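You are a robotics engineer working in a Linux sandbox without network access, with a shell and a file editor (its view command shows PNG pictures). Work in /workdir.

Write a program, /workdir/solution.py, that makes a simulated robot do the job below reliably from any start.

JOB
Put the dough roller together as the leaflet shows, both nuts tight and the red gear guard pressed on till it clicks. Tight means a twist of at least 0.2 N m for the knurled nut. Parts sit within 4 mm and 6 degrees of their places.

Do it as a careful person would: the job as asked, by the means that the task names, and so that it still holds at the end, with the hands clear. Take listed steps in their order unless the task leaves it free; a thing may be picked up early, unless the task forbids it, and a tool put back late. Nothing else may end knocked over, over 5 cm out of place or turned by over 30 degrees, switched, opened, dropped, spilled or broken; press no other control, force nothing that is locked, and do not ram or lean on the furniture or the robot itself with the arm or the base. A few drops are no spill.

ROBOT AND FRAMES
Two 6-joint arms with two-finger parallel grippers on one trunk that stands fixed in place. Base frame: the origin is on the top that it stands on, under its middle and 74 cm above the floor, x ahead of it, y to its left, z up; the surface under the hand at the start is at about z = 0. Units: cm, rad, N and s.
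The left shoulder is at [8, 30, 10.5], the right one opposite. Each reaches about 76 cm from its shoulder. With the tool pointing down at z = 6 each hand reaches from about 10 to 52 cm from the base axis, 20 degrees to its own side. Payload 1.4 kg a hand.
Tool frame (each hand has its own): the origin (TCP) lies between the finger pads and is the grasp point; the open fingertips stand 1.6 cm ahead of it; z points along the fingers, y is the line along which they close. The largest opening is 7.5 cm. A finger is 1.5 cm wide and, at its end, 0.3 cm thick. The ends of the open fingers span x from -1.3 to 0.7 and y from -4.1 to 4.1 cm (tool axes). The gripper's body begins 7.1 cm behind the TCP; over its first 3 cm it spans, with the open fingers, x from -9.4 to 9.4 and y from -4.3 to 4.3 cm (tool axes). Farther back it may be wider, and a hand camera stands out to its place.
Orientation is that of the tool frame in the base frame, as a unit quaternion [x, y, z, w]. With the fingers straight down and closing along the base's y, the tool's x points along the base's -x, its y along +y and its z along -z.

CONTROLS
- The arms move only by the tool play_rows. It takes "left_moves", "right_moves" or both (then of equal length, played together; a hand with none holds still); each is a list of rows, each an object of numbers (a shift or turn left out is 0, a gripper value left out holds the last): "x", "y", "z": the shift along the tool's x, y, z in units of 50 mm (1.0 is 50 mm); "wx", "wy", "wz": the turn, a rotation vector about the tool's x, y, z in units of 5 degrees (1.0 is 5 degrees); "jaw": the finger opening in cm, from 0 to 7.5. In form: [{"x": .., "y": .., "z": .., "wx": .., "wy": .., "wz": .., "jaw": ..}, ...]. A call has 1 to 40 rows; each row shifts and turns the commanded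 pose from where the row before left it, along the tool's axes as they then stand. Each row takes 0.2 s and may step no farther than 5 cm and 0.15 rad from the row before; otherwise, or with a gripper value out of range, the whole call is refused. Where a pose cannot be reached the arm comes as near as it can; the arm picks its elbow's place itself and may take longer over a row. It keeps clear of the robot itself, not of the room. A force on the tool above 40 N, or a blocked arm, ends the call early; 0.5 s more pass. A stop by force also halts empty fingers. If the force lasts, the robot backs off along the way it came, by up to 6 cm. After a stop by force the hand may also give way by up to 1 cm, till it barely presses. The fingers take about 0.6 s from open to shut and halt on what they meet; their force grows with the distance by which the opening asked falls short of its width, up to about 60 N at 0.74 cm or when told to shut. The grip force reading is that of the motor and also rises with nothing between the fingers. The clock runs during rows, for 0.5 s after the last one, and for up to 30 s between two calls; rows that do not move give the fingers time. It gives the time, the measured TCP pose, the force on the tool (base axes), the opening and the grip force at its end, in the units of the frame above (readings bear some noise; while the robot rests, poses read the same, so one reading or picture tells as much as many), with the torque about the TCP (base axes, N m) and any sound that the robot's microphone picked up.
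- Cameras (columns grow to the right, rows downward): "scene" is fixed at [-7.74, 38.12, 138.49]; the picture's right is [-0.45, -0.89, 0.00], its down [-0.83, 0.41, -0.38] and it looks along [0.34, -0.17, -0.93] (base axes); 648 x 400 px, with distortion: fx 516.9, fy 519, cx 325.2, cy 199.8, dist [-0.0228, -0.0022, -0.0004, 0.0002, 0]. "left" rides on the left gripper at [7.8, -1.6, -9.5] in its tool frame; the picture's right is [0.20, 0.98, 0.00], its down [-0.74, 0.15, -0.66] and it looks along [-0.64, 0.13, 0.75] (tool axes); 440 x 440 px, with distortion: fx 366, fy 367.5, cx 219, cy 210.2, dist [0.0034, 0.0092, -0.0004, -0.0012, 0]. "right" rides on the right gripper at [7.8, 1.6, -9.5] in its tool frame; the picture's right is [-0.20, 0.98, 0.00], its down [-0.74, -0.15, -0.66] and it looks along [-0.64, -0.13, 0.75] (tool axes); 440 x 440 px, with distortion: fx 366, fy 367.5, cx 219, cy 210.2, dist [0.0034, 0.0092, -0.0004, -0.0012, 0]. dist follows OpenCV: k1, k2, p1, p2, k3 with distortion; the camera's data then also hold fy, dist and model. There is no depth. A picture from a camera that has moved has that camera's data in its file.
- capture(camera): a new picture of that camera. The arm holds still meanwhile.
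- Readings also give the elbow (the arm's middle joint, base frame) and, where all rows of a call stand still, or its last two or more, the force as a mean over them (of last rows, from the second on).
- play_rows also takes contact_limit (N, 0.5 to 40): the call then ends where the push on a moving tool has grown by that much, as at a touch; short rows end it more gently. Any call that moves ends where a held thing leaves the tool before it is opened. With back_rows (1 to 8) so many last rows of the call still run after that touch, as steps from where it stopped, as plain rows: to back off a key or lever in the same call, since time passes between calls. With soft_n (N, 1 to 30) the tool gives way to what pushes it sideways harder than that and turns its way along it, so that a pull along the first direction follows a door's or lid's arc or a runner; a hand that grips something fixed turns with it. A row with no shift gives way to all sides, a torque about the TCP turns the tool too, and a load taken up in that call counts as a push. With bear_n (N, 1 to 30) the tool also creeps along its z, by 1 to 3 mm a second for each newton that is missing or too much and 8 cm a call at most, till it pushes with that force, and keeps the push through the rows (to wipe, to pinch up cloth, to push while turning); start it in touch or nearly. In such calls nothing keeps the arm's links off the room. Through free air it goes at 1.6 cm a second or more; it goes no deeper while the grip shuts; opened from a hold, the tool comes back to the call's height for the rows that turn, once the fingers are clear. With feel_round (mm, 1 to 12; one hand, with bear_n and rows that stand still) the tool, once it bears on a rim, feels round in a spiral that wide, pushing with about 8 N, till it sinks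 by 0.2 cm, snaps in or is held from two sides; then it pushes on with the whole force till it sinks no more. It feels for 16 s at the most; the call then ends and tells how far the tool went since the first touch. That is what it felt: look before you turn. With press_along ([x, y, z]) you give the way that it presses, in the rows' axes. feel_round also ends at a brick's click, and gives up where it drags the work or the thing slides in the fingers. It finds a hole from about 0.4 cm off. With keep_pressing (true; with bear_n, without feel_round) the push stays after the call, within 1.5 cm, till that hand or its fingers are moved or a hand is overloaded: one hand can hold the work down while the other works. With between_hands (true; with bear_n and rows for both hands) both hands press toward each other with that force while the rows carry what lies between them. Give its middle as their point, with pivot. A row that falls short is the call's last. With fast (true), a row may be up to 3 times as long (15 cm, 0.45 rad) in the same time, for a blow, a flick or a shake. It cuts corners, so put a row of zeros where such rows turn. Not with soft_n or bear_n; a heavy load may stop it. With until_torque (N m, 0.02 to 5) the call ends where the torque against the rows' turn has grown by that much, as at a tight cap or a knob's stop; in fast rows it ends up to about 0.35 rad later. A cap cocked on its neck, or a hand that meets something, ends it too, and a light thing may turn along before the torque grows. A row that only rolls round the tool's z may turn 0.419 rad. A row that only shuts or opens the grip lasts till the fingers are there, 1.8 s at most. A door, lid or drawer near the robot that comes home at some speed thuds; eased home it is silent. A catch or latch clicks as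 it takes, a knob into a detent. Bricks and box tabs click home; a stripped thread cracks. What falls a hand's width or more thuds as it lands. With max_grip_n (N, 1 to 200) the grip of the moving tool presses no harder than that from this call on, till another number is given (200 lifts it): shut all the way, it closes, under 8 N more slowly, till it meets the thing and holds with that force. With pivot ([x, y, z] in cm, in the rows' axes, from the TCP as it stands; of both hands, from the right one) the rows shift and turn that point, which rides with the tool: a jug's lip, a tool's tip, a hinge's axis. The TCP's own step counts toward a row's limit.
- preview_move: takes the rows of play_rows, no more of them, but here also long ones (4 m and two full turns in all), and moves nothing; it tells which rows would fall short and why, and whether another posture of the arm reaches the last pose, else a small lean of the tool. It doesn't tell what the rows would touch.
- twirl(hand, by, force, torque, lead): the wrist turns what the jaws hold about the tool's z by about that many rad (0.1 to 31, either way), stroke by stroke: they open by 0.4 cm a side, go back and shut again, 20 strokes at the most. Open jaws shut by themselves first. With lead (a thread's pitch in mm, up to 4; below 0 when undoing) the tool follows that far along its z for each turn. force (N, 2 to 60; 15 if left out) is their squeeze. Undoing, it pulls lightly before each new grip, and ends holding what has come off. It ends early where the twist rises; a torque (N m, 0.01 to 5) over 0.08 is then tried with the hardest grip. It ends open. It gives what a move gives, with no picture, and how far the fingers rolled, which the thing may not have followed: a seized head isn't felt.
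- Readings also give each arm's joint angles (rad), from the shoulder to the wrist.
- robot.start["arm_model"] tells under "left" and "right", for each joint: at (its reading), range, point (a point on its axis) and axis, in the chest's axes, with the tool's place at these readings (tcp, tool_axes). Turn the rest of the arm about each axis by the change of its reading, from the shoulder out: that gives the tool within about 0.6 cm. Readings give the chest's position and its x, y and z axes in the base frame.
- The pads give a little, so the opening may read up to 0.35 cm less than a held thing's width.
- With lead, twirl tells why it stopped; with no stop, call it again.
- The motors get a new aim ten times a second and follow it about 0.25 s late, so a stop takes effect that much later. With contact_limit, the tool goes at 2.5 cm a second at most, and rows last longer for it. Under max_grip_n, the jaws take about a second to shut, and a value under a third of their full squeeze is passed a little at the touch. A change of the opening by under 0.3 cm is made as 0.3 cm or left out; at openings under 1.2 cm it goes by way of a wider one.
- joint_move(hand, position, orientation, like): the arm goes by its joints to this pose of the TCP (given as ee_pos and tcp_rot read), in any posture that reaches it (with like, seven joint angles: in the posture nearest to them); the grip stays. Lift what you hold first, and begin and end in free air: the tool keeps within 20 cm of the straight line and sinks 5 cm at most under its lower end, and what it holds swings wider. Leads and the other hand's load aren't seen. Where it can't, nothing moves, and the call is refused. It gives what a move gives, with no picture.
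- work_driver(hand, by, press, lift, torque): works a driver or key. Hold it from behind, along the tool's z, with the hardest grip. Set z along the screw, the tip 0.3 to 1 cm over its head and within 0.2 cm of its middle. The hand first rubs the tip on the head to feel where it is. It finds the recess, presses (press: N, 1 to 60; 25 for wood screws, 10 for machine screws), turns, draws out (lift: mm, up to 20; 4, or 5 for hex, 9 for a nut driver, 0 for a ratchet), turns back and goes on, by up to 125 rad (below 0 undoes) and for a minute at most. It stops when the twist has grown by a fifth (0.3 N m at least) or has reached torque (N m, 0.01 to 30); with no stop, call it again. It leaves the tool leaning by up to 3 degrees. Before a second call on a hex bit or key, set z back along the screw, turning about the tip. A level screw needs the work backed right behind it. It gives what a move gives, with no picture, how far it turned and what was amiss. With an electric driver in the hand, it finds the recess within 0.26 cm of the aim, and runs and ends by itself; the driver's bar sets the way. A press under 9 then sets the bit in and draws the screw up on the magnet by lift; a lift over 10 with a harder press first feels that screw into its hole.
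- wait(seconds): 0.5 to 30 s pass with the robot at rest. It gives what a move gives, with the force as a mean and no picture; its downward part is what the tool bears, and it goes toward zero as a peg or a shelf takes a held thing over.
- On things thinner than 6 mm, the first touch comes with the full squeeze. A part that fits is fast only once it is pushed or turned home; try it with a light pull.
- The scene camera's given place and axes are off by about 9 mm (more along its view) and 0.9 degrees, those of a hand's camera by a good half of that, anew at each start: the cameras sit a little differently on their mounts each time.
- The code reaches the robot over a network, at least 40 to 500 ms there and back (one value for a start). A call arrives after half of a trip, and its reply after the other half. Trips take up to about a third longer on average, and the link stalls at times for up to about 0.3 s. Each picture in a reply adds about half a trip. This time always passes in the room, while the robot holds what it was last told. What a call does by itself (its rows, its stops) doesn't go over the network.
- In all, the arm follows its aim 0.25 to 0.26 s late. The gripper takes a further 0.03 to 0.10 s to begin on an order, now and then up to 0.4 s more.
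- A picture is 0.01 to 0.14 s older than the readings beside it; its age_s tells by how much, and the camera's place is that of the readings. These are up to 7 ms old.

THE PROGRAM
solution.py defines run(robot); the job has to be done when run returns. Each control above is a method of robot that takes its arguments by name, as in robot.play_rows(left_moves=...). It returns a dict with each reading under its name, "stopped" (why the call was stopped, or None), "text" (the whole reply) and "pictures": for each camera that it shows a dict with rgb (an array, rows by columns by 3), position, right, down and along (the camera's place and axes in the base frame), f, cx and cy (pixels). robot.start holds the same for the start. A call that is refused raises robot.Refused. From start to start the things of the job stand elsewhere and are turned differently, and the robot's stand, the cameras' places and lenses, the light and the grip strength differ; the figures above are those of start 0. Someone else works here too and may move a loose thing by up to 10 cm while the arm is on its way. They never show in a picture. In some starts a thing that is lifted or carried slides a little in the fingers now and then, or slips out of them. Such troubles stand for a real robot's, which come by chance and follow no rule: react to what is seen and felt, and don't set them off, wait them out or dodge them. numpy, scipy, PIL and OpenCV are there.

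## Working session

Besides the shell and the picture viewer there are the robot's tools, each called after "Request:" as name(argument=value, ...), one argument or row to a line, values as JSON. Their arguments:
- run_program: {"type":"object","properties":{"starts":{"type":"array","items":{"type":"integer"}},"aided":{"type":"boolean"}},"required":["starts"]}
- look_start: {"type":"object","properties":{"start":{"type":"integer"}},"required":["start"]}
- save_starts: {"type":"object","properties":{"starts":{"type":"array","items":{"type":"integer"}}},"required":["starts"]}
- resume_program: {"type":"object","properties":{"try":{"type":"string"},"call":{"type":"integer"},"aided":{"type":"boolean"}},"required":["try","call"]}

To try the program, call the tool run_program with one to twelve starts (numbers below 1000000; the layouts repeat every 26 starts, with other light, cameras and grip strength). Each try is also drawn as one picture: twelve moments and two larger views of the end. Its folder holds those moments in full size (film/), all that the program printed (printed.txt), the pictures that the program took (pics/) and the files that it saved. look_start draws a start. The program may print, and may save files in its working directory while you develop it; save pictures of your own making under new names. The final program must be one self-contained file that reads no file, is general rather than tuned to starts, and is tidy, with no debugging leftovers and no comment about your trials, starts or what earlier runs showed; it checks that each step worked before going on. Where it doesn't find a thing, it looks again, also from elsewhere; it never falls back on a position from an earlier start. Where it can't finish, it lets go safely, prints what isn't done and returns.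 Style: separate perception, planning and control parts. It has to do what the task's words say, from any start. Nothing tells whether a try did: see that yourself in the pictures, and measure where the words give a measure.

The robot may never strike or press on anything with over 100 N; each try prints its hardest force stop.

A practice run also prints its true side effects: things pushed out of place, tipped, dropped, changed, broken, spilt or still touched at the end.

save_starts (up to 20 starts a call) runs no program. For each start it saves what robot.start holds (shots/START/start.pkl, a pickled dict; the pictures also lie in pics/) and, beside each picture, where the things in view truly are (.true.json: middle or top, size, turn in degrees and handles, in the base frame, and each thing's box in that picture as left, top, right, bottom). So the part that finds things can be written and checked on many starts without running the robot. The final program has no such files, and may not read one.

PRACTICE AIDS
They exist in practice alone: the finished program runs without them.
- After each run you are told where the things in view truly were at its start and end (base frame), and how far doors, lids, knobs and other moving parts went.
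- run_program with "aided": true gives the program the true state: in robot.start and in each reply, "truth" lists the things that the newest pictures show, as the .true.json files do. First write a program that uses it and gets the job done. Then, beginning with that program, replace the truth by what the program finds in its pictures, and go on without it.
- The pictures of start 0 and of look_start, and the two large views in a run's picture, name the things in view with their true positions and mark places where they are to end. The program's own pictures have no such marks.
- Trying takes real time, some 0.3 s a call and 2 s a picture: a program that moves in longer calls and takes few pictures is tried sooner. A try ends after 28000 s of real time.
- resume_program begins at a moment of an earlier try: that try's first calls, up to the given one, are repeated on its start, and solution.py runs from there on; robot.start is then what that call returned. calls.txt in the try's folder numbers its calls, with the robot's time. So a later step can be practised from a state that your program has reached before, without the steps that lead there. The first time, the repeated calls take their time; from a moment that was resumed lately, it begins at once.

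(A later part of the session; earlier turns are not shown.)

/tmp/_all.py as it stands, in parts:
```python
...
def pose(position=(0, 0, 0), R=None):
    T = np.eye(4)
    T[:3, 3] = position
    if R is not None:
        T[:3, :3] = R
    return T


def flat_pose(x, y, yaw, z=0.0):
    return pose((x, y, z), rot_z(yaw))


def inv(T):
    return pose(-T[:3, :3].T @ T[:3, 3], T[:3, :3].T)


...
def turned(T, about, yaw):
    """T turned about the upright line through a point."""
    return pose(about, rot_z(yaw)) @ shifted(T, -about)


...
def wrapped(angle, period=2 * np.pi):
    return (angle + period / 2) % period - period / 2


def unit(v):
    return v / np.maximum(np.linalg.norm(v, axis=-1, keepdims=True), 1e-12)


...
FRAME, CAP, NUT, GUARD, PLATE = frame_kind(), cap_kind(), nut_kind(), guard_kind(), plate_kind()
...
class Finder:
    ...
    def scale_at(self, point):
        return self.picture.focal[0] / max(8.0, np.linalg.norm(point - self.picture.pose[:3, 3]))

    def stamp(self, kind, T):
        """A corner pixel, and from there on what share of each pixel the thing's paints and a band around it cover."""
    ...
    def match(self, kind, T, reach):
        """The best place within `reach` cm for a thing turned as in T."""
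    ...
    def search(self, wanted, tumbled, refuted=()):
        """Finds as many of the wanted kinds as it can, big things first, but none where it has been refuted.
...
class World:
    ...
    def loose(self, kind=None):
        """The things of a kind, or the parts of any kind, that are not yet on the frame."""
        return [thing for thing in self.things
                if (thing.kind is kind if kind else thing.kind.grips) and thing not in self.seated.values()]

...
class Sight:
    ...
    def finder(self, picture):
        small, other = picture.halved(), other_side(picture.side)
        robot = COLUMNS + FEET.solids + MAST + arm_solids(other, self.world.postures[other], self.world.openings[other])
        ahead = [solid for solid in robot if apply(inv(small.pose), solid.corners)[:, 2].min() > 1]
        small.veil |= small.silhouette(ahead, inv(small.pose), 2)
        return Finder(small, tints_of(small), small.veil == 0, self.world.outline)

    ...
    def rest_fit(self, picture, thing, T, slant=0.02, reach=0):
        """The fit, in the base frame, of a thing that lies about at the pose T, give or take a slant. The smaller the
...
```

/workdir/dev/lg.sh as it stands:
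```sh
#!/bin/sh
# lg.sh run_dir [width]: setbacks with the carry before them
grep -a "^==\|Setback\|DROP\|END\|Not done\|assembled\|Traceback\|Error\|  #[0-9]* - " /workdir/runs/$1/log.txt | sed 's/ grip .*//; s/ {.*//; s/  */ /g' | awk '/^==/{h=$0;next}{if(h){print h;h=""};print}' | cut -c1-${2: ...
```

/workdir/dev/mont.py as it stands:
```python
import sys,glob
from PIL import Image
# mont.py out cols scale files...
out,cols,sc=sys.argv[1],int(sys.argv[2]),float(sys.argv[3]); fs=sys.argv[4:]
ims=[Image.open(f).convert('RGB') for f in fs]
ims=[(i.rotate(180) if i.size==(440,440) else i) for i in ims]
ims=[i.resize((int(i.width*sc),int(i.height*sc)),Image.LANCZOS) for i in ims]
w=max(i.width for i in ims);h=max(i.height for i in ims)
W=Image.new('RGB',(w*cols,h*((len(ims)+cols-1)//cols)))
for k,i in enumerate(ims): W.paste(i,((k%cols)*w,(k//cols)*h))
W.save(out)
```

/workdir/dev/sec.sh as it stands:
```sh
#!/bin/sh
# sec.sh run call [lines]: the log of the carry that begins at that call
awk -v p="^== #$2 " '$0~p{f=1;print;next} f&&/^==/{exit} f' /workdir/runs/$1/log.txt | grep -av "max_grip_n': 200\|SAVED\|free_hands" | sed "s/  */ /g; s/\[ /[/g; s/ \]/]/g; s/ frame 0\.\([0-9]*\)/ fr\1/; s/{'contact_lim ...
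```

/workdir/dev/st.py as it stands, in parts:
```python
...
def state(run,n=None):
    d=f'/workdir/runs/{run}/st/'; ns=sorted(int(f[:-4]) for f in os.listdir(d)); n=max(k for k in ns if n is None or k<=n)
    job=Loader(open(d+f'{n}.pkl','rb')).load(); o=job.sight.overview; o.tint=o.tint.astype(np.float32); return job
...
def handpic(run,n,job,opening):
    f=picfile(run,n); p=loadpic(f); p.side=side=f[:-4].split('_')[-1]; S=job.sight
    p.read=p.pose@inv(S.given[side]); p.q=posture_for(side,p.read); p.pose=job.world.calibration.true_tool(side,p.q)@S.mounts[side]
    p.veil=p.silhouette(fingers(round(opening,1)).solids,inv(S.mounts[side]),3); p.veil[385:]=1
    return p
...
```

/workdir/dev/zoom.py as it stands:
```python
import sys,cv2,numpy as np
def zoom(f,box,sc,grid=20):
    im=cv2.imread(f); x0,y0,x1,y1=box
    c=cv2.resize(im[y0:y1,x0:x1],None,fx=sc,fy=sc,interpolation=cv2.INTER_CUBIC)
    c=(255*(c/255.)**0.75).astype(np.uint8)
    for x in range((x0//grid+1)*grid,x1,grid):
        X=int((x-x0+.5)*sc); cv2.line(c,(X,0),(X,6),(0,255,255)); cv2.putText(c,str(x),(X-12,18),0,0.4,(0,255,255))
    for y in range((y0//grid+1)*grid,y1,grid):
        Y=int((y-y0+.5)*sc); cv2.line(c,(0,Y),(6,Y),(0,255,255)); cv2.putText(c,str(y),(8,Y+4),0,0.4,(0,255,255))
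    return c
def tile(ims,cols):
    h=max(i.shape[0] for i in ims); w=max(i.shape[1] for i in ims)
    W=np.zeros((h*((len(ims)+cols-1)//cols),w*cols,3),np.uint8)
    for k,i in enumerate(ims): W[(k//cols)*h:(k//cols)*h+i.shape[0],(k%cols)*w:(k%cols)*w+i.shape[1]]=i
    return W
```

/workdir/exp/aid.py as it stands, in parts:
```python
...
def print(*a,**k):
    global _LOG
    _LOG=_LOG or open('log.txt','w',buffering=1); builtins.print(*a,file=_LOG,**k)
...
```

```bash
cd /workdir; cat > dev/_b.py <<'E'
import re,glob,sys,collections,numpy as np
def nums(s): return np.array([float(x) for x in re.findall(r'-?\d+\.?\d*',s)])
rows=collections.defaultdict(list)
for f in sorted(sum((glob.glob(f'/workdir/runs/{r}_*/log.txt') for r in sys.argv[1:]),[])):
    for sec in open(f).read().split('\n== ')[1:]:
        h=sec.split('\n')[0]
        if 'carry' not in h or 'final' not in h or ' tap' not in sec: continue
        name=h.split('carry ')[1].split(' left')[0].split(' right')[0]; body=sec.split('free_hands')[0].split('SAVED')[0]
        for t in body.split(' tap')[1:6]:
            o=re.findall(r'off z([\d.]+) \[(.*?)\] ([\d.]+)deg frame (\S+)',t)
            if o: rows[name,o[0][0]].append(round(float(o[0][0])+nums(o[0][1])[2],1))
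for k,v in rows.items(): print(k,' '.join(f'{a}x{n}' for a,n in sorted(collections.Counter(v).items())))
E
python dev/_b.py 027 028; dev/lg.sh 028_start7; dev/lg.sh 028_start20
```

```text
('short bearing', '4.5') 4.9x3 5.0x3 6.4x1 9.8x1 10.1x3 10.2x1 10.3x8 10.4x2 10.5x4 10.6x5 10.7x4 10.8x2 10.9x1 11.0x2 11.1x21 11.2x4
('plain roll', '6.1') 6.4x1 6.6x1 7.8x2 7.9x2 8.0x7 8.1x2 8.2x2 8.6x1 8.8x1
('tall bearing', '6.9') 9.8x1 10.0x1 10.1x1 10.2x3 10.3x4 10.4x5 10.5x1 10.6x6 10.7x6 10.8x3 11.1x22 11.2x7
('handwheel roll', '10.3') 11.6x2 11.7x2 11.8x3 12.0x3 12.1x4 12.2x1 13.0x2
('cap', '11.2') 12.3x3 12.4x1 12.5x2 12.6x1 12.7x3 12.8x2 12.9x5 13.0x8 13.1x4 13.2x2 13.4x1 13.5x1 13.6x7 13.7x4 13.8x3 13.9x4 14.0x1
('nut', '13.0') 12.9x4 13.0x13 13.1x4 13.2x3 13.3x3 13.5x1 13.6x3 13.7x12 13.8x10 13.9x2 14.1x1 14.6x1
('guard', '1.9') 1.7x1 1.9x2 2.0x1 2.1x3 2.5x2 2.6x1 2.9x4 3.0x6 3.1x3 3.2x1 3.4x3 3.6x1 3.7x2 4.0x1 4.2x2 4.3x1 4.4x1 5.0x2
('plate', '7.4') 7.7x3 7.8x6 7.9x3 8.0x8 8.1x4 8.2x5 8.4x1 8.5x2 8.6x1 8.7x7 8.8x1 9.0x8 9.1x5 9.2x5
('plain roll', '9.1') 8.8x1 10.7x2 11.0x2 11.1x1 11.2x1 11.3x2 11.5x1 12.1x1 12.4x1 12.7x1
('guard', '3.7') 3.3x1 3.4x2 3.5x1 3.6x5 3.7x2 3.8x8 3.9x3 4.9x1
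('guard', '2.0') 1.5x1 2.4x2 2.5x3 2.6x2 2.7x2
('guard', '1.8') 1.6x1 1.7x4 1.8x3 1.9x1 2.0x1 2.1x1 2.8x1
== #473 t1019 carry guard right cost 3.1 final from [ 8.1 -9.2 0.4 146.4 1.6] to [ 39.6 -15.4 1.4 9.8 0. ]
Setback: the guard does not go in
== #531 t1161 carry guard right cost 6.2 final from [ 41.9 -29.9 0. -130.9 0.7] to [ 39.6 -15.4 1.4 9.8 0. ]
Setback: the guard does not click
== #722 t1528 carry plate right cost 2.5 final from [ 49.6 -52.1 0.2 -15.8 1.5] to [ 28.5 -10.6 7.4 9.8 0. ]
The dough roller is assembled.
END calls 744 pics 260 t 1571.9 cpu 171
== #14 t36 carry short bearing right cost 2.6 final from [ 30.9 -30.3 -0.2 -54.4 0.8] to [ 26.2 -11.1 4.5 10.6 0. ]
 #40 - short bearing [ 11.4 -36.9 -0. 75. 0. ]
Setback: the short bearing is not where it was
== #60 t162 carry short bearing right cost 13.9 stop from [ 9.2 -39.6 0.1 -108.6 2. ] to [ 26. -26. -0. -171.6 0. ]
Setback: the short bearing is not where the hand expects it
== #68 t195 carry short bearing right cost 15.5 stop from [ 9.3 -39. 0.3 71.1 3.4] to [ 26. -26. -0. 8.4 0. ]
Setback: the short bearing is not where the hand expects it
== #157 t417 carry tall bearing right cost 2.8 final from [ 12.3 -61.9 0.4 -142.1 2.8] to [ 26.4 -11.2 6.9 9.4 0. ]
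 #180 - tall bearing [ 26.9 -42.7 -0. 105. 0. ]
Setback: the tall bearing is not where it was
== #517 t1273 carry guard left cost 5.9 final from [ 18.9 3.4 0.1 -72.5 0.2] to [ 29.3 -10.7 1.4 9.4 0. ]
Setback: the guard does not click
== #556 t1360 carry guard right cost 3.9 final from [ 38. -4.5 0.1 154.3 0.5] to [ 29.3 -10.7 1.4 9.4 0. ]
Setback: the guard is not where the hand expects it
== #631 t1528 carry plate right cost 3.8 final from [ 50.9 -31.1 0.5 88. 14.2] to [ 20.4 -18.9 7.4 -170.6 0. ]
The dough roller is assembled.
END calls 651 pics 215 t 1569.8 cpu 198
```

```bash
cd /workdir; dev/sec.sh 028_start7 473 64 | cut -c1-140; dev/sec.sh 028_start7 531 110 | cut -c1-140
```

```text
== #473 t1019 carry guard right cost 3.1 final from [8.1 -9.2 0.4 146.4 1.6] to [39.6 -15.4 1.4 9.8 0.] grip [0. 0. 11.3 0. 170. 0.] 5.6
 #475 thing guard True 0.52/519 [8.6 -9.7 0.3 146.4 3.1]
 #480 held True 0.41/467 [1.83 -0.16 11.2 0.32 -170.43 -1.39]
 #482 held True 0.53/340 [3.85 -0.14 11.66 0.75 -163.63 -1.2]
 off z3.7 [-1.15 0.4 0.82] 5.2deg fr00/0 F [0.3 -0.4 -1.1]
 off z3.7 [-0.66 -0.29 -0.41] 1.8deg fr00/0 F [3.5 0.5 1.2]
 off z3.7 [-0.33 -0.13 0.02] 0.5deg fr00/0 F [5.6 1.6 1.8]
 off z3.7 [-0.2 -0.08 -0.02] 0.3deg fr00/0 F [-0.6 -0.3 -0.8]
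 #489 tap 
 off z3.7 [1.31 0.09 0.05] 1.0deg fr00/0 F [4.1 0.4 2.1]
 #491 tap 
 off z3.7 [1.3 0.04 0.08] 0.9deg fr00/0 F [4.8 0.8 2.]
 #493 tap 0.6
 off z3.7 [1.34 0.01 0.17] 1.4deg fr00/0 F [-0.2 -0.4 -1.]
 #495 tap 
 off z3.7 [1.26 0.1 0.11] 0.9deg fr00/0 F [3.7 0.4 0.5]
 #497 tap 
 off z3.7 [1.3 -0.08 -0.13] 1.1deg fr00/0 F [3.5 0.8 0.7]
 #499 tap 0.6
 off z3.7 [1.32 -0.04 0.18] 1.3deg fr00/0 F [-0.1 0.1 -0.3]
 #501 tap 
 off z3.7 [1.26 -0.02 0.03] 0.9deg fr00/0 F [1.9 0.7 0.7]
 #503 tap 
 off z3.7 [1.23 0. 0.14] 0.8deg fr00/0 F [2.5 2. 0.3]
 #505 tap 0.6
 off z3.7 [1.32 0.18 0.04] 1.4deg fr00/0 F [-1.3 -1.2 -2.4]
 #507 tap 
 off z3.7 [1.25 0.17 0.1] 1.0deg fr00/0 F [3. -0.2 0.2]
 #509 tap 
 off z3.7 [1.25 -0.07 -0.05] 0.9deg fr00/0 F [1.8 1.1 -0.1]
 #511 tap 0.6
 off z3.7 [1.27 0.12 0.14] 1.4deg fr00/0 F [2.2 -0.6 0.6]
 #513 tap 
 off z3.7 [1.16 0.12 0.06] 0.7deg fr00/0 F [3.3 0.6 0.]
 #515 tap 
 off z3.7 [1.21 -0.03 -0.08] 1.0deg fr00/0 F [2. 1.1 0.5]
 #517 felt miss [-0.05 0.33 0.61] [2.6 -0.2 0.7]
Setback: the guard does not go in
 #520 held True 0.42/478 [3.37 -0.07 11.87 0.95 -165.95 -0.75]
 #522 r lim6 r4 touch [41.93, -29.5, 12.28] F [-0.2, 0.3, -0.6] M [0.0, -0.01, 0.03] o 5.5 
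 #523 r lim6 r5 touch [41.81, -29.47, 12.32] F [-2.8, 0.4, -0.6] M [0.02, 0.05, 0.04] o 5.5 
 #529 recognise guard True 0.83/548 [41.8 -29.9 0. -130.8 0.5] UNLIKE
 #531 recognise plate rest True 0.76/355 [44.7 -40.9 -0.2 89.3 1.3] 
 #531 recognise guard True 0.77/647 [41.9 -29.9 0. -130.9 0.7] 
== #531 t1161 carry guard right cost 6.2 final from [41.9 -29.9 0. -130.9 0.7] to [39.6 -15.4 1.4 9.8 0.] grip [0. 1.7 12.6 -122. 122. 10.7]
 #533 thing guard True 0.78/469 [42.9 -31. -0.7 -131.1 4.6]
 #538 held True 0.80/411 [4.34 0.05 11.83 120.85 -121.09 -12.12]
 #540 held True 0.81/406 [4.5 0.09 11.87 120.61 -120.36 -12.69]
 off z3.7 [0.33 -0.18 0.18] 0.8deg fr68/82 F [-1.2 0.1 -2.2]
 off z3.7 [-0.22 -0.08 -0.47] 1.0deg fr67/71 F [1.7 1.4 0.6]
 #543 tap 
 off z3.7 [1.51 0.18 0.16] 2.8deg fr67/60 F [6.5 3.5 2.6]
 #545 tap 
 off z3.7 [1.46 0.03 -0.08] 2.7deg fr68/37 F [3. 1. 0.5]
 #547 tap 0.6
 off z3.7 [1.49 0.01 0.11] 3.1deg fr71/39 F [0.7 -0.2 -1.3]
 #549 tap 
 off z3.7 [1.43 -0.19 -0.09] 2.7deg fr48/37 F [3.2 0.5 1.1]
 #551 tap 
 off z3.7 [1.38 0.09 0.02] 2.7deg fr72/54 F [2.5 0.2 0.5]
 #553 tap 0.6
 off z3.7 [1.28 0.3 0.15] 3.1deg fr72/52 F [1.3 -0.2 -0.3]
 #555 tap 
 off z3.7 [1.36 0.16 0.03] 2.8deg fr72/28 F [6.6 3.1 1.6]
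 #557 tap 
 off z3.7 [1.36 0.07 -0.01] 2.8deg fr68/24 F [3.1 1.1 0.3]
 #559 tap 0.6
 off z3.7 [1.38 -0.07 0.04] 3.2deg fr73/26 F [1.4 0.2 -0.1]
 #561 tap 
 off z3.7 [1.37 -0.02 -0.12] 3.1deg fr72/14 F [3.2 0.9 1.1]
 #563 tap 
 off z3.7 [1.36 -0.17 0.09] 3.1deg fr64/16 F [6.2 3.3 3.5]
 #565 tap 0.6
 off z3.7 [0.43 0.31 0.] 2.1deg fr00/0 F [0.8 0.1 -0.7]
 off z3.7 [-0.18 0.39 -0.05] 1.1deg fr00/0 F [-4.7 -1.9 -3.1]
 off z3.7 [-0.17 0.38 -0.04] 1.1deg fr00/0 F [-4.7 -1.9 -3.1]
 off z3.7 [-0.12 0.27 0.02] 0.4deg fr71/42 F [-3.7 -1.4 -2.5]
 off z3.7 [-0.07 0.19 0.05] 0.3deg fr78/37 F [-1.2 0.2 -1.5]
 #574 tap 
 off z2.0 [0.05 0.11 0.41] 0.4deg fr70/37 F [1.8 1.5 -0.1]
 off z1.8 [0.4 0.11 0.66] 0.4deg fr70/43 F [1.8 1.5 -0.1]
 #577 tap 
 off z1.8 [0.25 0.13 0.51] 0.8deg fr00/0 F [1.7 0.7 3.8]
 #579 tap 
 off z1.8 [0.28 0.11 0.48] 0.8deg fr79/36 F [3. 1.5 8.5]
 #581 tap 
 off z1.8 [0.28 0.07 0.48] 0.9deg fr57/11 F [0.5 1.4 9.6]
 #589 press False [-0.43 -0.18 -0.36] [-2.4 -0.7 25.7]
 #590 tap 
 off z1.8 [0.24 0.01 0.44] 0.9deg fr75/22 F [0.6 0.4 8.3]
 #592 tap 
 off z1.8 [0.18 0.1 0.4] 0.8deg fr00/0 F [1.9 0.4 12.2]
 #594 tap 
 off z1.8 [0.18 0.03 0.39] 0.5deg fr00/0 F [0.9 0.7 14.1]
 #601 press False [-0.3 -0.12 -0.37] [-1.2 -0.9 26.7]
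 #602 tap 
 off z1.8 [0.19 0.01 0.39] 0.7deg fr00/0 F [1.6 0.7 14.3]
 #604 tap 
 off z1.8 [0.18 0.03 0.34] 0.4deg fr00/0 F [2. 0.6 18.4]
 #606 tap 
 off z1.8 [0.19 0.01 0.31] 1.1deg fr00/0 F [0.4 0.6 18.3]
 #612 press False [-0.24 -0.12 -0.59] [-0.8 1. 28.6]
 #613 tap 
 off z1.8 [0.17 0.02 0.31] 0.5deg fr00/0 F [0.4 -0.3 17.3]
 #615 tap 
 off z1.8 [0.16 0.01 0.31] 0.5deg fr00/0 F [0.7 0.6 19.7]
 #617 tap 
 off z1.8 [0.14 0.01 0.27] 0.6deg fr00/0 F [0.1 0.8 20.8]
 #623 press False [-0.24 0.02 -0.63] [-0.9 -1.5 33.4]
 #624 tap 
 off z1.8 [0.13 -0.04 0.22] 0.3deg fr00/0 F [0.2 0.2 21.3]
 #626 tap 
 off z1.8 [0.13 -0.04 0.19] 0.5deg fr00/0 F [-1.1 1. 21.6]
 #631 press False [-0.18 -0.03 -0.54] [0.6 1.3 33.]
 #632 tap 
 off z1.8 [0.01 -0.04 0.1] 0.3deg fr00/0 F [-0.2 0.5 23.2]
 #637 press False [-0.19 -0.13 -0.44] [0.1 0.4 34.5]
Setback: the guard does not click
 #642 held True 0.81/409 [4.35 0.12 11.85 120.62 -120.68 -12.12]
 #644 r lim6 r9 touch [37.63, -30.91, 11.87] F [-0.8, -0.1, 0.0] M [0.0, 0.02, 0.02] o 2.41 
 #645 felt miss [-0.09 0.03 0.53] [-0.8 -0.2 2.5]
 #651 recognise guard True 0.78/548 [35. -32. 0. 101.9 1.] UNLIKE
 #653 recognise guard True 0.83/446 [35. -32. 0. -78.2 0.7] UNLIKE
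```

```bash
cd /workdir; python dev/mont.py /tmp/m.png 4 0.45 runs/028_start7/ov/{475,480,482,496,538,548,580,633}.jpg; dev/sec.sh 028_start7 653 40 | cut -c1-140;  dev/sec.sh 028_start20 517 60 | cut -c1-140
```

```text
== #653 t1408 carry guard right cost 3.7 final from [35. -32. 0. -78.2 0.7] to [39.6 -15.4 1.4 9.8 0.] grip [0. 0. 9.7 0. 170. 0.] 5.6
 #655 thing guard True 0.79/584 [35. -32.1 -0. -78.2 0.9]
 #660 held True 0.80/453 [1.94 0.07 10.65 -0.24 -169.91 0.57]
 off z3.7 [0.09 0.21 1.59] 0.6deg fr66/27 F [2.3 0.4 1.2]
 off z3.7 [-0.49 0.03 -0.32] 1.1deg fr65/60 F [1.6 0.8 -0.1]
 off z3.7 [-0.06 0. -0.23] 0.3deg fr57/44 F [3.3 2. 1.8]
 #667 tap 
 off z3.7 [0.68 -0.31 0.17] 0.4deg fr66/84 F [3.7 1.4 0.1]
 off z3.7 [0.43 -0.3 0.16] 0.4deg fr68/96 F [2.2 0.7 0.8]
 #671 tap 
 off z3.7 [-0.34 0.11 -0.07] 0.3deg fr69/149 F [1.2 1.3 -0.5]
 off z3.7 [-0.34 0.11 -0.07] 0.3deg fr68/149 F [1.2 1.3 -0.5]
 off z3.7 [-0.16 0.17 0.07] 0.4deg fr69/130 F [-0.7 -1.1 -1.9]
 #676 tap 
 off z2.0 [0.06 0.05 0.45] 0.5deg fr67/140 F [1.5 1.3 -0.3]
 off z2.0 [0.03 0.06 -0.05] 0.5deg fr65/150 F [1. 0.3 -0.2]
 off z1.8 [0.38 0.06 0.2] 0.5deg fr64/150 F [1. 0.3 -0.2]
 #681 tap 
 off z1.8 [0.03 -0.07 0.29] 0.6deg fr64/167 F [0.3 1.1 0.6]
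 #687 r {} [39.31, -14.81, 12.04] F [0.1, 1.2, 13.4] M [-0.49, 0.34, -0.14] o 5.52 {'heard': 'snap'}
 #687 press True [-0.2 -0.02 -0.71] [0.1 1.2 13.4]
 #691 frame r 0.69/119 [29.6 -17.1 0. 9.8 0.]
 #691 thing guard True 0.79/243 [39.7 -15.3 1.5 9.8 0.4]
 off_seat [0.06 0.06 0.13 -0.11 -0.33 -0.01]
 #695 recognise plate True 0.68/696 [26.2 -57.7 0.4 100. 2.1] 
== #517 t1273 carry guard left cost 5.9 final from [18.9 3.4 0.1 -72.5 0.2] to [29.3 -10.7 1.4 9.4 0.] grip [-0. 0. 10.5 0. 150. 0.] 5.6
 #519 thing guard True 0.80/389 [19.4 2.7 -0.1 -71.9 1.4]
 #523 felt miss [0. 0.07 -0.48] [-0.6 0.8 -2.2]
 #524 held True 0.82/284 [5.85 -0.04 8.58 -0.37 -148.78 0.03]
 off z3.7 [0.05 -0.03 0.79] 0.4deg fr00/0 F [2. -4.6 1.6]
 off z3.7 [-0.09 0.13 -0.29] 0.4deg fr00/0 F [-3.8 8. -3.1]
 #529 tap 
 off z3.7 [0.5 -0.02 -0.33] 0.3deg fr00/0 F [4. -6.6 2.7]
 off z3.7 [-0.07 -0.1 -0.36] 0.2deg fr81/33 F [1. -0.4 -0.6]
 off z3.7 [-0.07 -0.1 -0.36] 0.2deg fr81/33 F [1. -0.4 -0.6]
 #534 tap 
 off z2.0 [-0.05 0.1 0.68] 0.3deg fr86/22 F [0.3 -1.9 1.2]
 off z2.0 [-0.12 0.35 0.14] 0.7deg fr79/37 F [0.9 -2.3 0.4]
 off z1.8 [0.22 0.34 0.39] 0.7deg fr78/42 F [0.9 -2.3 0.4]
 #539 tap 
 off z1.8 [0.29 -0.26 0.95] 1.4deg fr82/38 F [0.8 -2.1 2.3]
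Setback: the guard does not click
 #543 felt miss [0.02 -0.13 -0.55] [3.8 -6.1 3.4]
 #547 l lim6 r9 touch [38.17, -4.39, 10.55] F [0.7, -0.2, 0.6] M [0.05, 0.03, 0.0] o 5.52 
 #548 l lim6 r3 touch [38.16, -4.42, 10.55] F [-0.7, 0.3, -0.2] M [-0.02, -0.04, 0.03] o 5.52 
 #554 recognise guard True 0.74/647 [38. -4.4 0. 154.2 0.6] UNLIKE
 #556 recognise guard True 0.81/446 [38. -4.5 0.1 154.3 0.5] 
```

View /tmp/m.png

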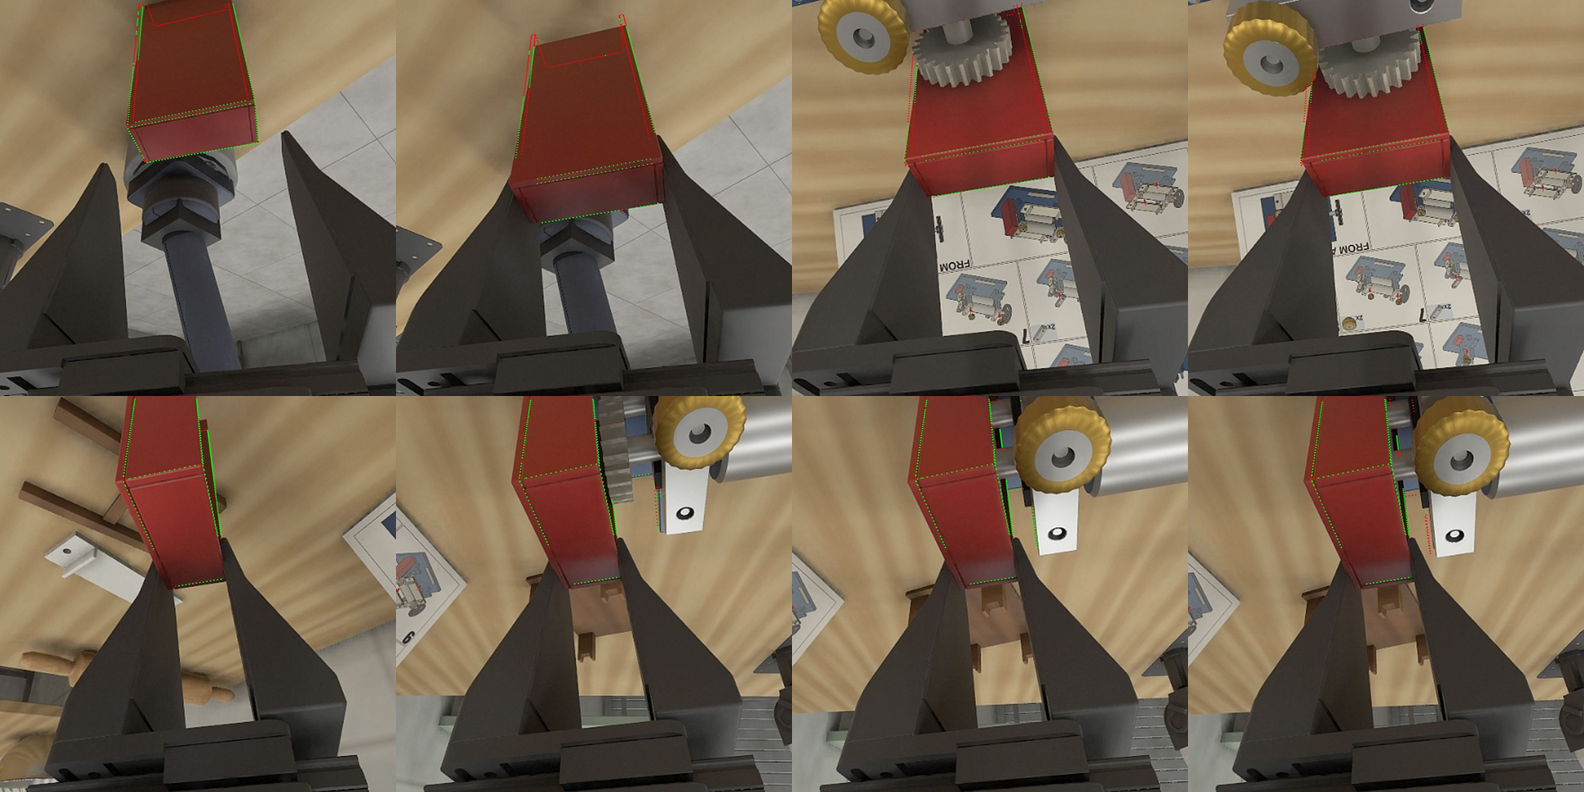

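```bash
cd /workdir; grep -a "guard" runs/028_start7/log.txt | grep -a "recognise\| + \| - " | cut -c1-120; for s in 8 10 11 12 14 19 20; do grep -a "recognise guard" runs/028_start$s/log.txt | sed "s/^/$s/" | cut -c1-110; done; python dev/mont.py /tmp/m.png 4 0.45 runs/028_start7/ov/{473,529,651,653}.jpg
```

```text
  #0 + guard [  8.   -9.7  -0.  146.9   0. ]
  #5 + guard [  8.   -9.7  -0.  143.1   0. ]
  #8 + guard [  8.   -9.7  -0.  143.1   0. ]
  #11 + guard [  8.   -9.7  -0.  146.9   0. ]
  #471 recognise guard True 0.80/647 [  8.   -9.4   0.4 -33.6   1.3] UNLIKE
  #473 recognise guard True 0.82/446 [  8.1  -9.2   0.4 146.4   1.6] UNLIKE
  #529 recognise guard True 0.83/548 [  41.8  -29.9    0.  -130.8    0.5] UNLIKE
  #531 recognise guard True 0.77/647 [  41.9  -29.9    0.  -130.9    0.7] 
  #651 recognise guard True 0.78/548 [ 35.  -32.    0.  101.9   1. ] UNLIKE
  #653 recognise guard True 0.83/446 [ 35.  -32.    0.  -78.2   0.7] UNLIKE
8  #481 recognise guard True 0.81/548 [ 22.4  29.5  -0.  147.8   0.6] UNLIKE
8  #483 recognise guard True 0.73/647 [ 22.2  29.4  -0.1 147.4   1.1] 
8  #501 recognise guard True 0.75/548 [  31.9   26.    -0.1 -117.4    1.3] UNLIKE
8  #503 recognise guard True 0.80/721 [31.9 26.1 -0.  62.5  0.8] UNLIKE
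10  #498 recognise guard True 0.81/647 [ 11.5  48.6   0.2 -71.4   1.4] 
11  #484 recognise guard True 0.67/760 [24.9 73.   0.3 20.1  0.8] 
11  #503 recognise guard True 0.68/647 [ 19.9  59.9   0.2 175.7   0.7] 
12  #458 recognise guard True 0.84/548 [  14.7   46.6    0.2 -111.5    1.4] 
14  #471 recognise guard True 0.76/647 [ 60.3   7.3  -0.1 -69.2   1. ] 
14  #489 recognise guard True 0.80/647 [35.8  7.9 -0.2 -9.   0. ] UNLIKE
14  #491 recognise guard True 0.70/753 [35.7  8.2 -0.2 -7.7  0.4] 
19  #547 recognise guard True 0.76/647 [45.2  7.4  0.1 36.9  0.9] 
19  #558 recognise guard True 0.75/587 [45.1  7.5  0.2 37.3  0.8] 
19  #577 recognise guard True 0.68/647 [ 30.   37.8  -0.  -50.9   0.9] 
20  #517 recognise guard True 0.75/763 [ 18.9   3.4   0.1 -72.5   0.2] 
20  #554 recognise guard True 0.74/647 [ 38.   -4.4   0.  154.2   0.6] UNLIKE
20  #556 recognise guard True 0.81/446 [ 38.   -4.5   0.1 154.3   0.5] 
20  #563 recognise guard True 0.71/647 [ 38.   -4.3  -0.1 -28.1   0.4] UNLIKE
20  #565 recognise guard True 0.79/727 [ 38.1  -4.5   0.  -25.9   0.6] 
```

View /tmp/m.png

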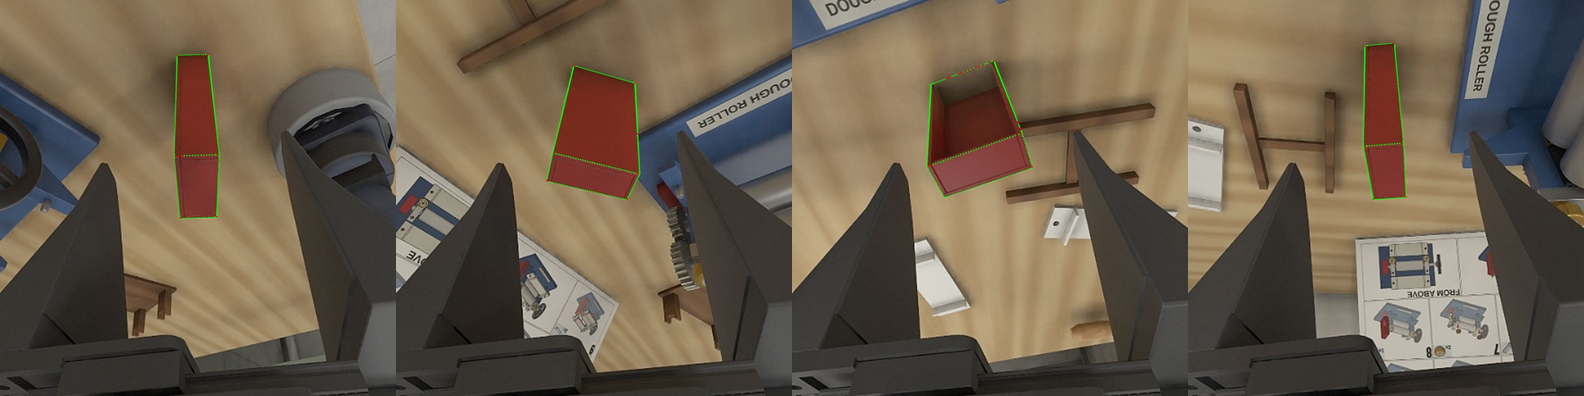

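```bash
cd /workdir; cat src/d_tints.py; cat dev/lib.py | head -40
```

```text
# ======================================================================================
# Perception: finding things by their paint and outline
# ======================================================================================

# A pixel's tint is its brightness, warmth and yellowness, as logarithms and less those of the table around it.
# For each paint: its mean tint, the spreads, and how brightness and yellowness rise with warmth.
PAINTS = {
    'table': ((0.0, 0.0, 0.0), (0.06, 0.045, 0.009), (-1.3, 0.07)),
    'shade': ((-0.2, 0.02, 0.0), (0.2, 0.05, 0.011), (-1.0, 0.08)),
    'wood': ((0.08, 0.12, -0.01), (0.11, 0.045, 0.01), (-0.5, 0.1)),
    'brown': ((-0.63, 0.15, -0.05), (0.22, 0.09, 0.023), (-1.1, 0.1)),
    'brass': ((-0.42, 0.53, 0.17), (0.19, 0.33, 0.027), (-0.74, 0.3)),
    'red': ((-0.59, 0.56, -0.42), (0.18, 0.24, 0.12), (-0.5, 0.0)),
    'blue': ((-0.4, -1.0, -0.11), (0.2, 0.2, 0.022), (0.86, 0.0)),
    'black': ((-1.1, -0.27, -0.06), (0.32, 0.19, 0.022), (0.0, 0.15)),
    'steel': ((0.03, -0.36, -0.05), (0.26, 0.12, 0.016), (-1.2, 0.13)),
    'white': ((0.33, -0.44, -0.055), (0.16, 0.07, 0.012), (-1.6, 0.1))}


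def tints_of(picture):
    """The picture's tints. The table is the most common warm colour, and the light on it changes slowly."""
    r, g, b = np.moveaxis(np.log(cv2.GaussianBlur(picture.rgb.astype(np.float32), (0, 0), 0.6) + 4), -1, 0)
    tint = np.stack([(r + g + b) / 3, r - b, g - (r + b) / 2], -1)
    warm = (np.abs(tint[..., 1] - 0.65) < 0.27) & (np.abs(tint[..., 2] - 0.08) < 0.07) & (picture.veil == 0)
    tint -= np.median(tint[warm], 0) if warm.sum() > 200 else np.float32([4.85, 0.62, 0.08])
    for spread, tolerance in ((40, 0.14), (14, 0.07)):
        weight = warm * np.exp(-0.5 * ((tint / np.float32([0.3, tolerance, 0.025])) ** 2).sum(-1))
        sums = cv2.GaussianBlur(np.dstack([tint * weight[..., None], weight]), (0, 0), spread)
        tint -= sums[..., :3] / (sums[..., 3:] + 0.01)
    return tint


def paint_scores(tint):
    """For each paint, the log odds of each pixel against its showing whatever else. `around` is for the bare table."""
    density = {}
    for paint, (mean, spread, (brighter, yellower)) in PAINTS.items():
        off = tint - np.float32(mean)
        off -= off[..., 1:2] * np.float32([brighter, 0, yellower])
        density[paint] = (1 + ((off / np.float32(spread)) ** 2).sum(-1) / 8) ** -5.5 / float(np.prod(spread))
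    bare = 0.75 * density['table'] + 0.25 * density['shade']
    anything = bare + 0.01 * sum(density.values()) + 0.05
    return {paint: np.log(np.clip(value / anything, 0.1, 50)) for paint, value in {**density, 'around': bare}.items()}


def table_outline(picture, tint, known):
    """The corners of the table that the robot stands on, as far as a picture from above shows it."""
    bare = cv2.morphologyEx(((paint_scores(tint)['around'] > -0.7) & known).astype(np.uint8), cv2.MORPH_OPEN, disc(4))
    patch = cv2.connectedComponents(bare)[1]
    rows, columns = np.nonzero(bare)
    places = picture.on_plane(np.c_[columns, rows])[:, :2]
    own = np.isin(patch[rows, columns], patch[rows, columns][np.linalg.norm(places - [25, 0], axis=1) < 50])
    return cv2.convexHull(places[own].astype(np.float32))[:, 0]


def depth_within(outline, places):
    """How far places on the table's plane lie inside a convex outline."""
    sides = ConvexHull(outline).equations
    return -(places[..., :2] @ sides[:, :2].T + sides[:, 2]).max(-1)


@dataclass(eq=False)
class Find:
    """`score` sums the log odds over the thing's area, `quality` is their mean, and `seen` is the share of it in view."""
    kind: Kind
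    pose: np.ndarray
    score: float = 0.0
    quality: float = 0.0
    seen: float = 0.0


class Finder:
    """Finds things in a picture's tints, leaving out the pixels that other things have claimed."""

    GOOD, BAND = 0.55, 4

    def __init__(self, picture, tint, known, outline):
        self.picture, self.scores = picture, paint_scores(tint)
        self.scores['known'] = np.ones_like(self.scores['around'])
        grid = np.stack(np.meshgrid(*(np.arange(0, n, 2) for n in picture.size)), -1)
        on_table = depth_within(outline, picture.on_plane(grid.reshape(-1, 2))).reshape(grid.shape[:2]) > 0
        self.leave_out(~(known & on_table.repeat(2, 0).repeat(2, 1)))
        self.scores['around'][self.scores['known'] == 0] = -0.6
        self.leave_out(np.pad(np.zeros(picture.size[::-1] - 2, bool), 1, constant_values=True))

    def leave_out(self, mask):
        for scores in self.scores.values():
            scores[mask] = 0

    def claim(self, thing):
        grow = 5 if thing.kind is LEAFLET else 2
        self.leave_out(self.picture.silhouette(thing.kind.shape.solids + thing.kind.behind[:1], self.picture.local(thing.pose), grow) > 0)

    def scale_at(self, point):
        return self.picture.focal[0] / max(8.0, np.linalg.norm(point - self.picture.pose[:3, 3]))

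    def stamp(self, kind, T):
        """A corner pixel, and from there on what share of each pixel the thing's paints and a band around it cover."""
        solids = kind.shape.solids
        corners = apply(T, kind.shape.corners)
        pixels = self.picture.project(corners).clip(-0.3 * self.picture.size, 1.3 * self.picture.size)
        corner = np.floor(pixels.min(0)).astype(int) - self.BAND
        size = np.ceil(pixels.max(0)).astype(int) + self.BAND + 1 - corner
        cuts = np.cumsum([len(solid.corners) for solid in solids])[:-1]
        outlines = np.split(np.round(((pixels - corner) * 3 + 1) * 4).astype(np.int32), cuts)
        paints, canvas = list(dict.fromkeys(solid.paint for solid in solids)), np.zeros(3 * size[::-1], np.uint8)
        for k in np.argsort([heights.max() for heights in np.split(corners[:, 2], cuts)]):
            cv2.fillConvexPoly(canvas, cv2.convexHull(outlines[k]), 1 + paints.index(solids[k].paint), shift=2)
        masks = {paint: cv2.resize(np.float32(canvas == k + 1), size, interpolation=cv2.INTER_AREA) for k, paint in enumerate(paints)}
        whole = sum(masks.values())
        masks['around'] = cv2.dilate(whole, disc(self.BAND - 1)) - cv2.dilate(whole, disc(1))
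        return corner, masks, whole

    def match(self, kind, T, reach):
        """The best place within `reach` cm for a thing turned as in T."""
        middle = apply(T, kind.shape.middle)
        scale = self.scale_at(middle)
        reach = int(np.ceil(reach * scale))
        corner, masks, whole = self.stamp(kind, T)
        size = np.array(whole.shape[::-1])
        centre = corner + (size - 1) / 2
        scores = sum(cv2.matchTemplate(cv2.getRectSubPix(self.scores[paint], size + 2 * reach, centre), mask, cv2.TM_CCORR)
                     for paint, mask in masks.items())
        shift = np.array(cv2.minMaxLoc(scores)[3]) - reach
        moved = self.picture.on_plane([self.picture.project(middle) + shift], middle[2])[0]
        seen, area = (cv2.getRectSubPix(self.scores['known'], size, centre + shift) * whole).sum(), whole.sum() + 1e-6
        return Find(kind, shifted(T, moved - middle), scores.max() / scale ** 2, scores.max() / max(seen, 0.5 * area), seen / area)

    def finds_at(self, kind, pixel, reach, rests):
        """For each way of lying, the turn and place near a pixel that fit best; the best first."""
        finds = []
        for rest in rests:
            middle = apply(rest, kind.shape.middle)
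            place = self.picture.on_plane([pixel], middle[2])[0]
            start, step = shifted(rest, place - middle), min(20 * DEG, 1.8 / kind.shape.radius)
            best = max((self.match(kind, turned(start, place, yaw), reach) for yaw in np.arange(0, kind.period(rest), step)),
                       key=lambda find: find.score)
            for turn in (step / 2, step / 4):
                best = max((self.match(kind, turned(best.pose, apply(best.pose, kind.shape.middle), yaw), 0.8) for yaw in (0, -turn, turn)),
                           key=lambda find: find.score)
            best.score *= 1.0 if rest is kind.usual[0] else 0.9
            finds.append(best)
        return sorted(finds, key=lambda find: -find.score)

    def spots(self, kind):
        """The few pixels around which the most of a kind's main paint lies."""
        shape, scale = kind.shape, self.scale_at(self.picture.on_plane([self.picture.size / 2])[0])
        paint = np.maximum(self.scores[shape.solids[0].paint], 0)
        amount = cv2.GaussianBlur(paint, (0, 0), 0.3 * scale * (shape.high - shape.low)[:2].min())
        window = np.ones([2 * int(0.4 * scale * shape.radius) + 3] * 2, np.uint8)
        rows, columns = np.nonzero((amount == cv2.dilate(amount, window)) & (amount > 0.25))
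        strongest = np.argsort(-amount[rows, columns])[:int(np.clip(30 / shape.radius, 1, 5))]
        return list(zip(columns[strongest], rows[strongest]))

    def search(self, wanted, tumbled, refuted=()):
        """Finds as many of the wanted kinds as it can, big things first, but none where it has been refuted.
        The tumbled kinds may lie any way up."""
        wanted, found = list(wanted), []
        for group in BY_SIZE:
            finds = {}
            while kinds := [kind for kind in group if kind in wanted]:
                finds = {(kind, spot): self.match(kind, finds[kind, spot].pose, 0.5) if (kind, spot) in finds else
                         self.finds_at(kind, spot, 0.55 * kind.shape.radius + 0.3, kind.ways if kind in tumbled else kind.usual[:1])[0]
                         for kind in kinds for spot in self.spots(kind)}
                good = [find for find in finds.values() if find.quality > self.GOOD
                        and not any(thing.kind is find.kind and distance(thing.pose, find.pose)[0] < 1.5 for thing in refuted)]
                if not good:
                    break
                found.append(max(good, key=lambda find: find.score))
                wanted.remove(found[-1].kind)
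                self.claim(found[-1])
        return found
"""dev: loads the src modules as one namespace, plus log helpers"""
import glob,pickle,sys,json,time,os
os.environ.setdefault('OMP_NUM_THREADS','1'); os.environ.setdefault('OPENBLAS_NUM_THREADS','1')
import types,linecache
_src=''.join(open(f).read() for f in sorted(glob.glob('/workdir/src/*.py')))
open('/tmp/_all.py','w').write(_src)
exec(compile(_src,'/tmp/_all.py','exec'),globals())
sys.path.insert(0,'/workdir/dev')
from zoom import tile
np.set_printoptions(precision=3,suppress=True,linewidth=200)
def meas(r,h): return pose(r[h+'_ee_pos'],Rotation.from_quat(r[h+'_tcp_rot']).as_matrix())
def qread(r,h): return np.array(r[h+'_joint angles'])[[0,1,3,4,5,6]]
def loadlog(d):
    L=pickle.load(open(glob.glob(f'/workdir/runs/{d}*/log.pkl')[0],'rb')); out=[]; last=L[0][2]; prev=last
    for k,(n,a,r) in enumerate(L):
        if 'left_ee_pos' in r: prev=last; last=r
        for h,s in (r.get('pictures') or {}).items():
            p=Picture(s); p.hand=h; p.read=last; p.prev=prev; p.truth=r.get('truth'); p.k=k; p.run=d; out.append(p)
    return out
def draw(pic,items,sc=2,boxx=None,every=1,base=None):
    im=cv2.resize((255*((pic.rgb if base is None else base)[...,::-1]/255.)**0.8).astype(np.uint8),None,fx=sc,fy=sc,interpolation=cv2.INTER_CUBIC)
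    for it in items:
        sh,T=it[:2]; f=EdgeFitter(pic,sh,it[2] if len(it)>2 else ()); i=f.in_view(T)[::every]
        if not len(i): continue
        uv,n=f.layout(T,i); d,w=f.offsets(uv,n,1.0)
        for (u,v),ww in zip((uv+.5)*sc-.5,w): cv2.circle(im,(int(u*16),int(v*16)),12,(0,255,0) if ww>.4 else (0,0,255),-1,cv2.LINE_AA,4)
    if boxx is not None: x0,y0,x1,y1=[int(max(0,b)*sc) for b in boxx]; im=im[y0:y1,x0:x1]
    return im
def closeup(p,sh,T,size=300,items=None,pad=8):
    uv=p.pixels(apply(T,sh.corners)); c=(uv.min(0)+uv.max(0))/2; r=min(p.size.min()/2,np.ptp(uv,axis=0).max()/2+pad); c=np.clip(c,r,p.size-r)
    return draw(p,items if items is not None else [(sh,T)],size/(2*r),(c[0]-r,c[1]-r,c[0]+r,c[1]+r))[:size,:size]
def bundle(make,par,free,views,blurs,psig=0.3):
    """views: [pic,T,T0,trust]"""
    p0=dict(par)
    for sig in blurs:
        sh=make(par); dP=np.stack([(make({**par,k:par[k]+1e-4},sh).points-sh.points)/1e-4 for k in free],-1)
        vis=[EdgeFitter(v[0],sh).in_view(v[1]) for v in views]
        for _ in range(2):
            m=len(free); A=np.eye(m)/psig**2; b=np.array([p0[k]-par[k] for k in free])/psig**2; back=[]
            for (p,T,T0,L),i in zip(views,vis):
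```

```bash
cd /workdir/dev; cat > g1.py <<'E'
from st import *
import itertools
TRUE={'028_start7':{471:-33,473:-33,529:-131,531:-131,651:-78,653:-78},'028_start8':{481:148,483:148,501:62,503:62},'028_start10':{498:-71},'028_start11':{484:20,503:175},'028_start12':{458:-112},'028_start14':{471:110,489:-8,491:-8},'028_start19':{547:32,558:32,577:-51},'028_start20':{517:-72,554:-26,556:-26,563:-26,565:-26}}
def cases():
    for run,d in TRUE.items():
        L=open(f'/workdir/runs/{run}/log.txt').read()
        for n,yaw in d.items():
            v=nums(re.search(rf'#{n} recognise guard True \S+ \[(.*?)\]',L).group(1)); job=state(run,n); p=handpic(run,n,job,7.5)
            th=job.world.loose(GUARD)[0]; y=v[3] if abs(wrapped(np.radians(v[3]-yaw)))<1 else v[3]+180
            th.pose=flat_pose(v[0],v[1],np.radians(y),v[2]); yield run,n,job,p,th
if __name__=='__main__':
  for run,n,job,p,th in cases():
    S=job.sight; F=S.finder(p); out=[]
    for flip in (0,np.pi):
        fit=S.rest_fit(p,th,turned(th.pose,th.middle,flip),0.02,14); m=F.match(GUARD,fit.pose,0.1)
        c,masks,whole=F.stamp(GUARD,fit.pose); size=np.array(whole.shape[::-1]); red=(cv2.getRectSubPix(F.scores['red'],size,c+(size-1)/2)*whole).sum()/F.scale_at(th.middle)**2
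        out.append('sup %.2f/%d paint %.0f red %.0f'%(fit.support,fit.count,m.score,red))
    e=unit(inv(th.pose)[:3,:3]@(p.pose[:3,3]-th.middle)); print(run[4:],n,'eye',e.round(2),'| true',out[0],'| flipped',out[1])
E
python g1.py
```

```text
start7 471 eye [ 0.54 -0.2   0.81] | true sup 0.80/647 paint 134 red 137 | flipped sup 0.54/763 paint 111 red 117
start7 473 eye [ 0.03 -0.62  0.79] | true sup 0.82/446 paint 138 red 140 | flipped sup 0.82/446 paint 138 red 140
start7 529 eye [0.55 0.09 0.83] | true sup 0.83/548 paint 219 red 222 | flipped sup 0.52/587 paint 188 red 195
start7 531 eye [ 0.25 -0.51  0.82] | true sup 0.77/647 paint 189 red 191 | flipped sup 0.66/738 paint 168 red 174
start7 651 eye [-0.47  0.09  0.88] | true sup 0.72/601 paint 144 red 147 | flipped sup 0.78/548 paint 128 red 130
start7 653 eye [-0.04 -0.64  0.77] | true sup 0.83/446 paint 142 red 143 | flipped sup 0.83/446 paint 142 red 143
start8 481 eye [0.66 0.13 0.74] | true sup 0.81/548 paint 252 red 254 | flipped sup 0.50/587 paint 216 red 222
start8 483 eye [0.27 0.55 0.79] | true sup 0.73/647 paint 199 red 204 | flipped sup 0.64/740 paint 179 red 187
start8 501 eye [-0.53  0.09  0.84] | true sup 0.71/601 paint 164 red 175 | flipped sup 0.75/548 paint 151 red 159
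start8 503 eye [-0.11  0.58  0.81] | true sup 0.80/721 paint 143 red 148 | flipped sup 0.77/647 paint 142 red 147
start10 498 eye [ 0.57 -0.23  0.79] | true sup 0.81/647 paint 232 red 234 | flipped sup 0.55/761 paint 205 red 210
start11 484 eye [-0.54 -0.31  0.78] | true sup 0.66/760 paint 161 red 163 | flipped sup 0.65/647 paint 143 red 145
start11 503 eye [0.44 0.28 0.86] | true sup 0.68/647 paint 214 red 215 | flipped sup 0.51/759 paint 182 red 186
start12 458 eye [0.55 0.14 0.83] | true sup 0.84/548 paint 226 red 227 | flipped sup 0.58/765 paint 196 red 200
start14 471 eye [-0.21  0.63  0.75] | true sup 0.73/728 paint 152 red 158 | flipped sup 0.75/647 paint 145 red 152
start14 489 eye [-0.58  0.13  0.81] | true sup 0.76/765 paint 155 red 157 | flipped sup 0.80/647 paint 139 red 141
start14 491 eye [-0.33 -0.36  0.87] | true sup 0.70/753 paint 159 red 163 | flipped sup 0.66/647 paint 140 red 145
start19 547 eye [-0.42  0.53  0.73] | true sup 0.75/749 paint 67 red 75 | flipped sup 0.76/647 paint 56 red 60
start19 558 eye [-0.3   0.59  0.75] | true sup 0.70/610 paint 57 red 65 | flipped sup 0.75/587 paint 50 red 56
start19 577 eye [-0.43 -0.33  0.84] | true sup 0.66/757 paint 151 red 157 | flipped sup 0.68/647 paint 133 red 139
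start20 517 eye [-0.65 -0.19  0.74] | true sup 0.75/763 paint 155 red 166 | flipped sup 0.75/647 paint 142 red 151
start20 554 eye [-0.46  0.15  0.88] | true sup 0.68/764 paint 157 red 159 | flipped sup 0.74/647 paint 143 red 144
start20 556 eye [ 0.03 -0.58  0.81] | true sup 0.80/446 paint 137 red 141 | flipped sup 0.81/446 paint 137 red 141
start20 563 eye [ 0.35 -0.4   0.85] | true sup 0.71/647 paint 200 red 202 | flipped sup 0.57/752 paint 172 red 176
start20 565 eye [-0.19 -0.62  0.76] | true sup 0.79/727 paint 147 red 150 | flipped sup 0.77/647 paint 142 red 145
```

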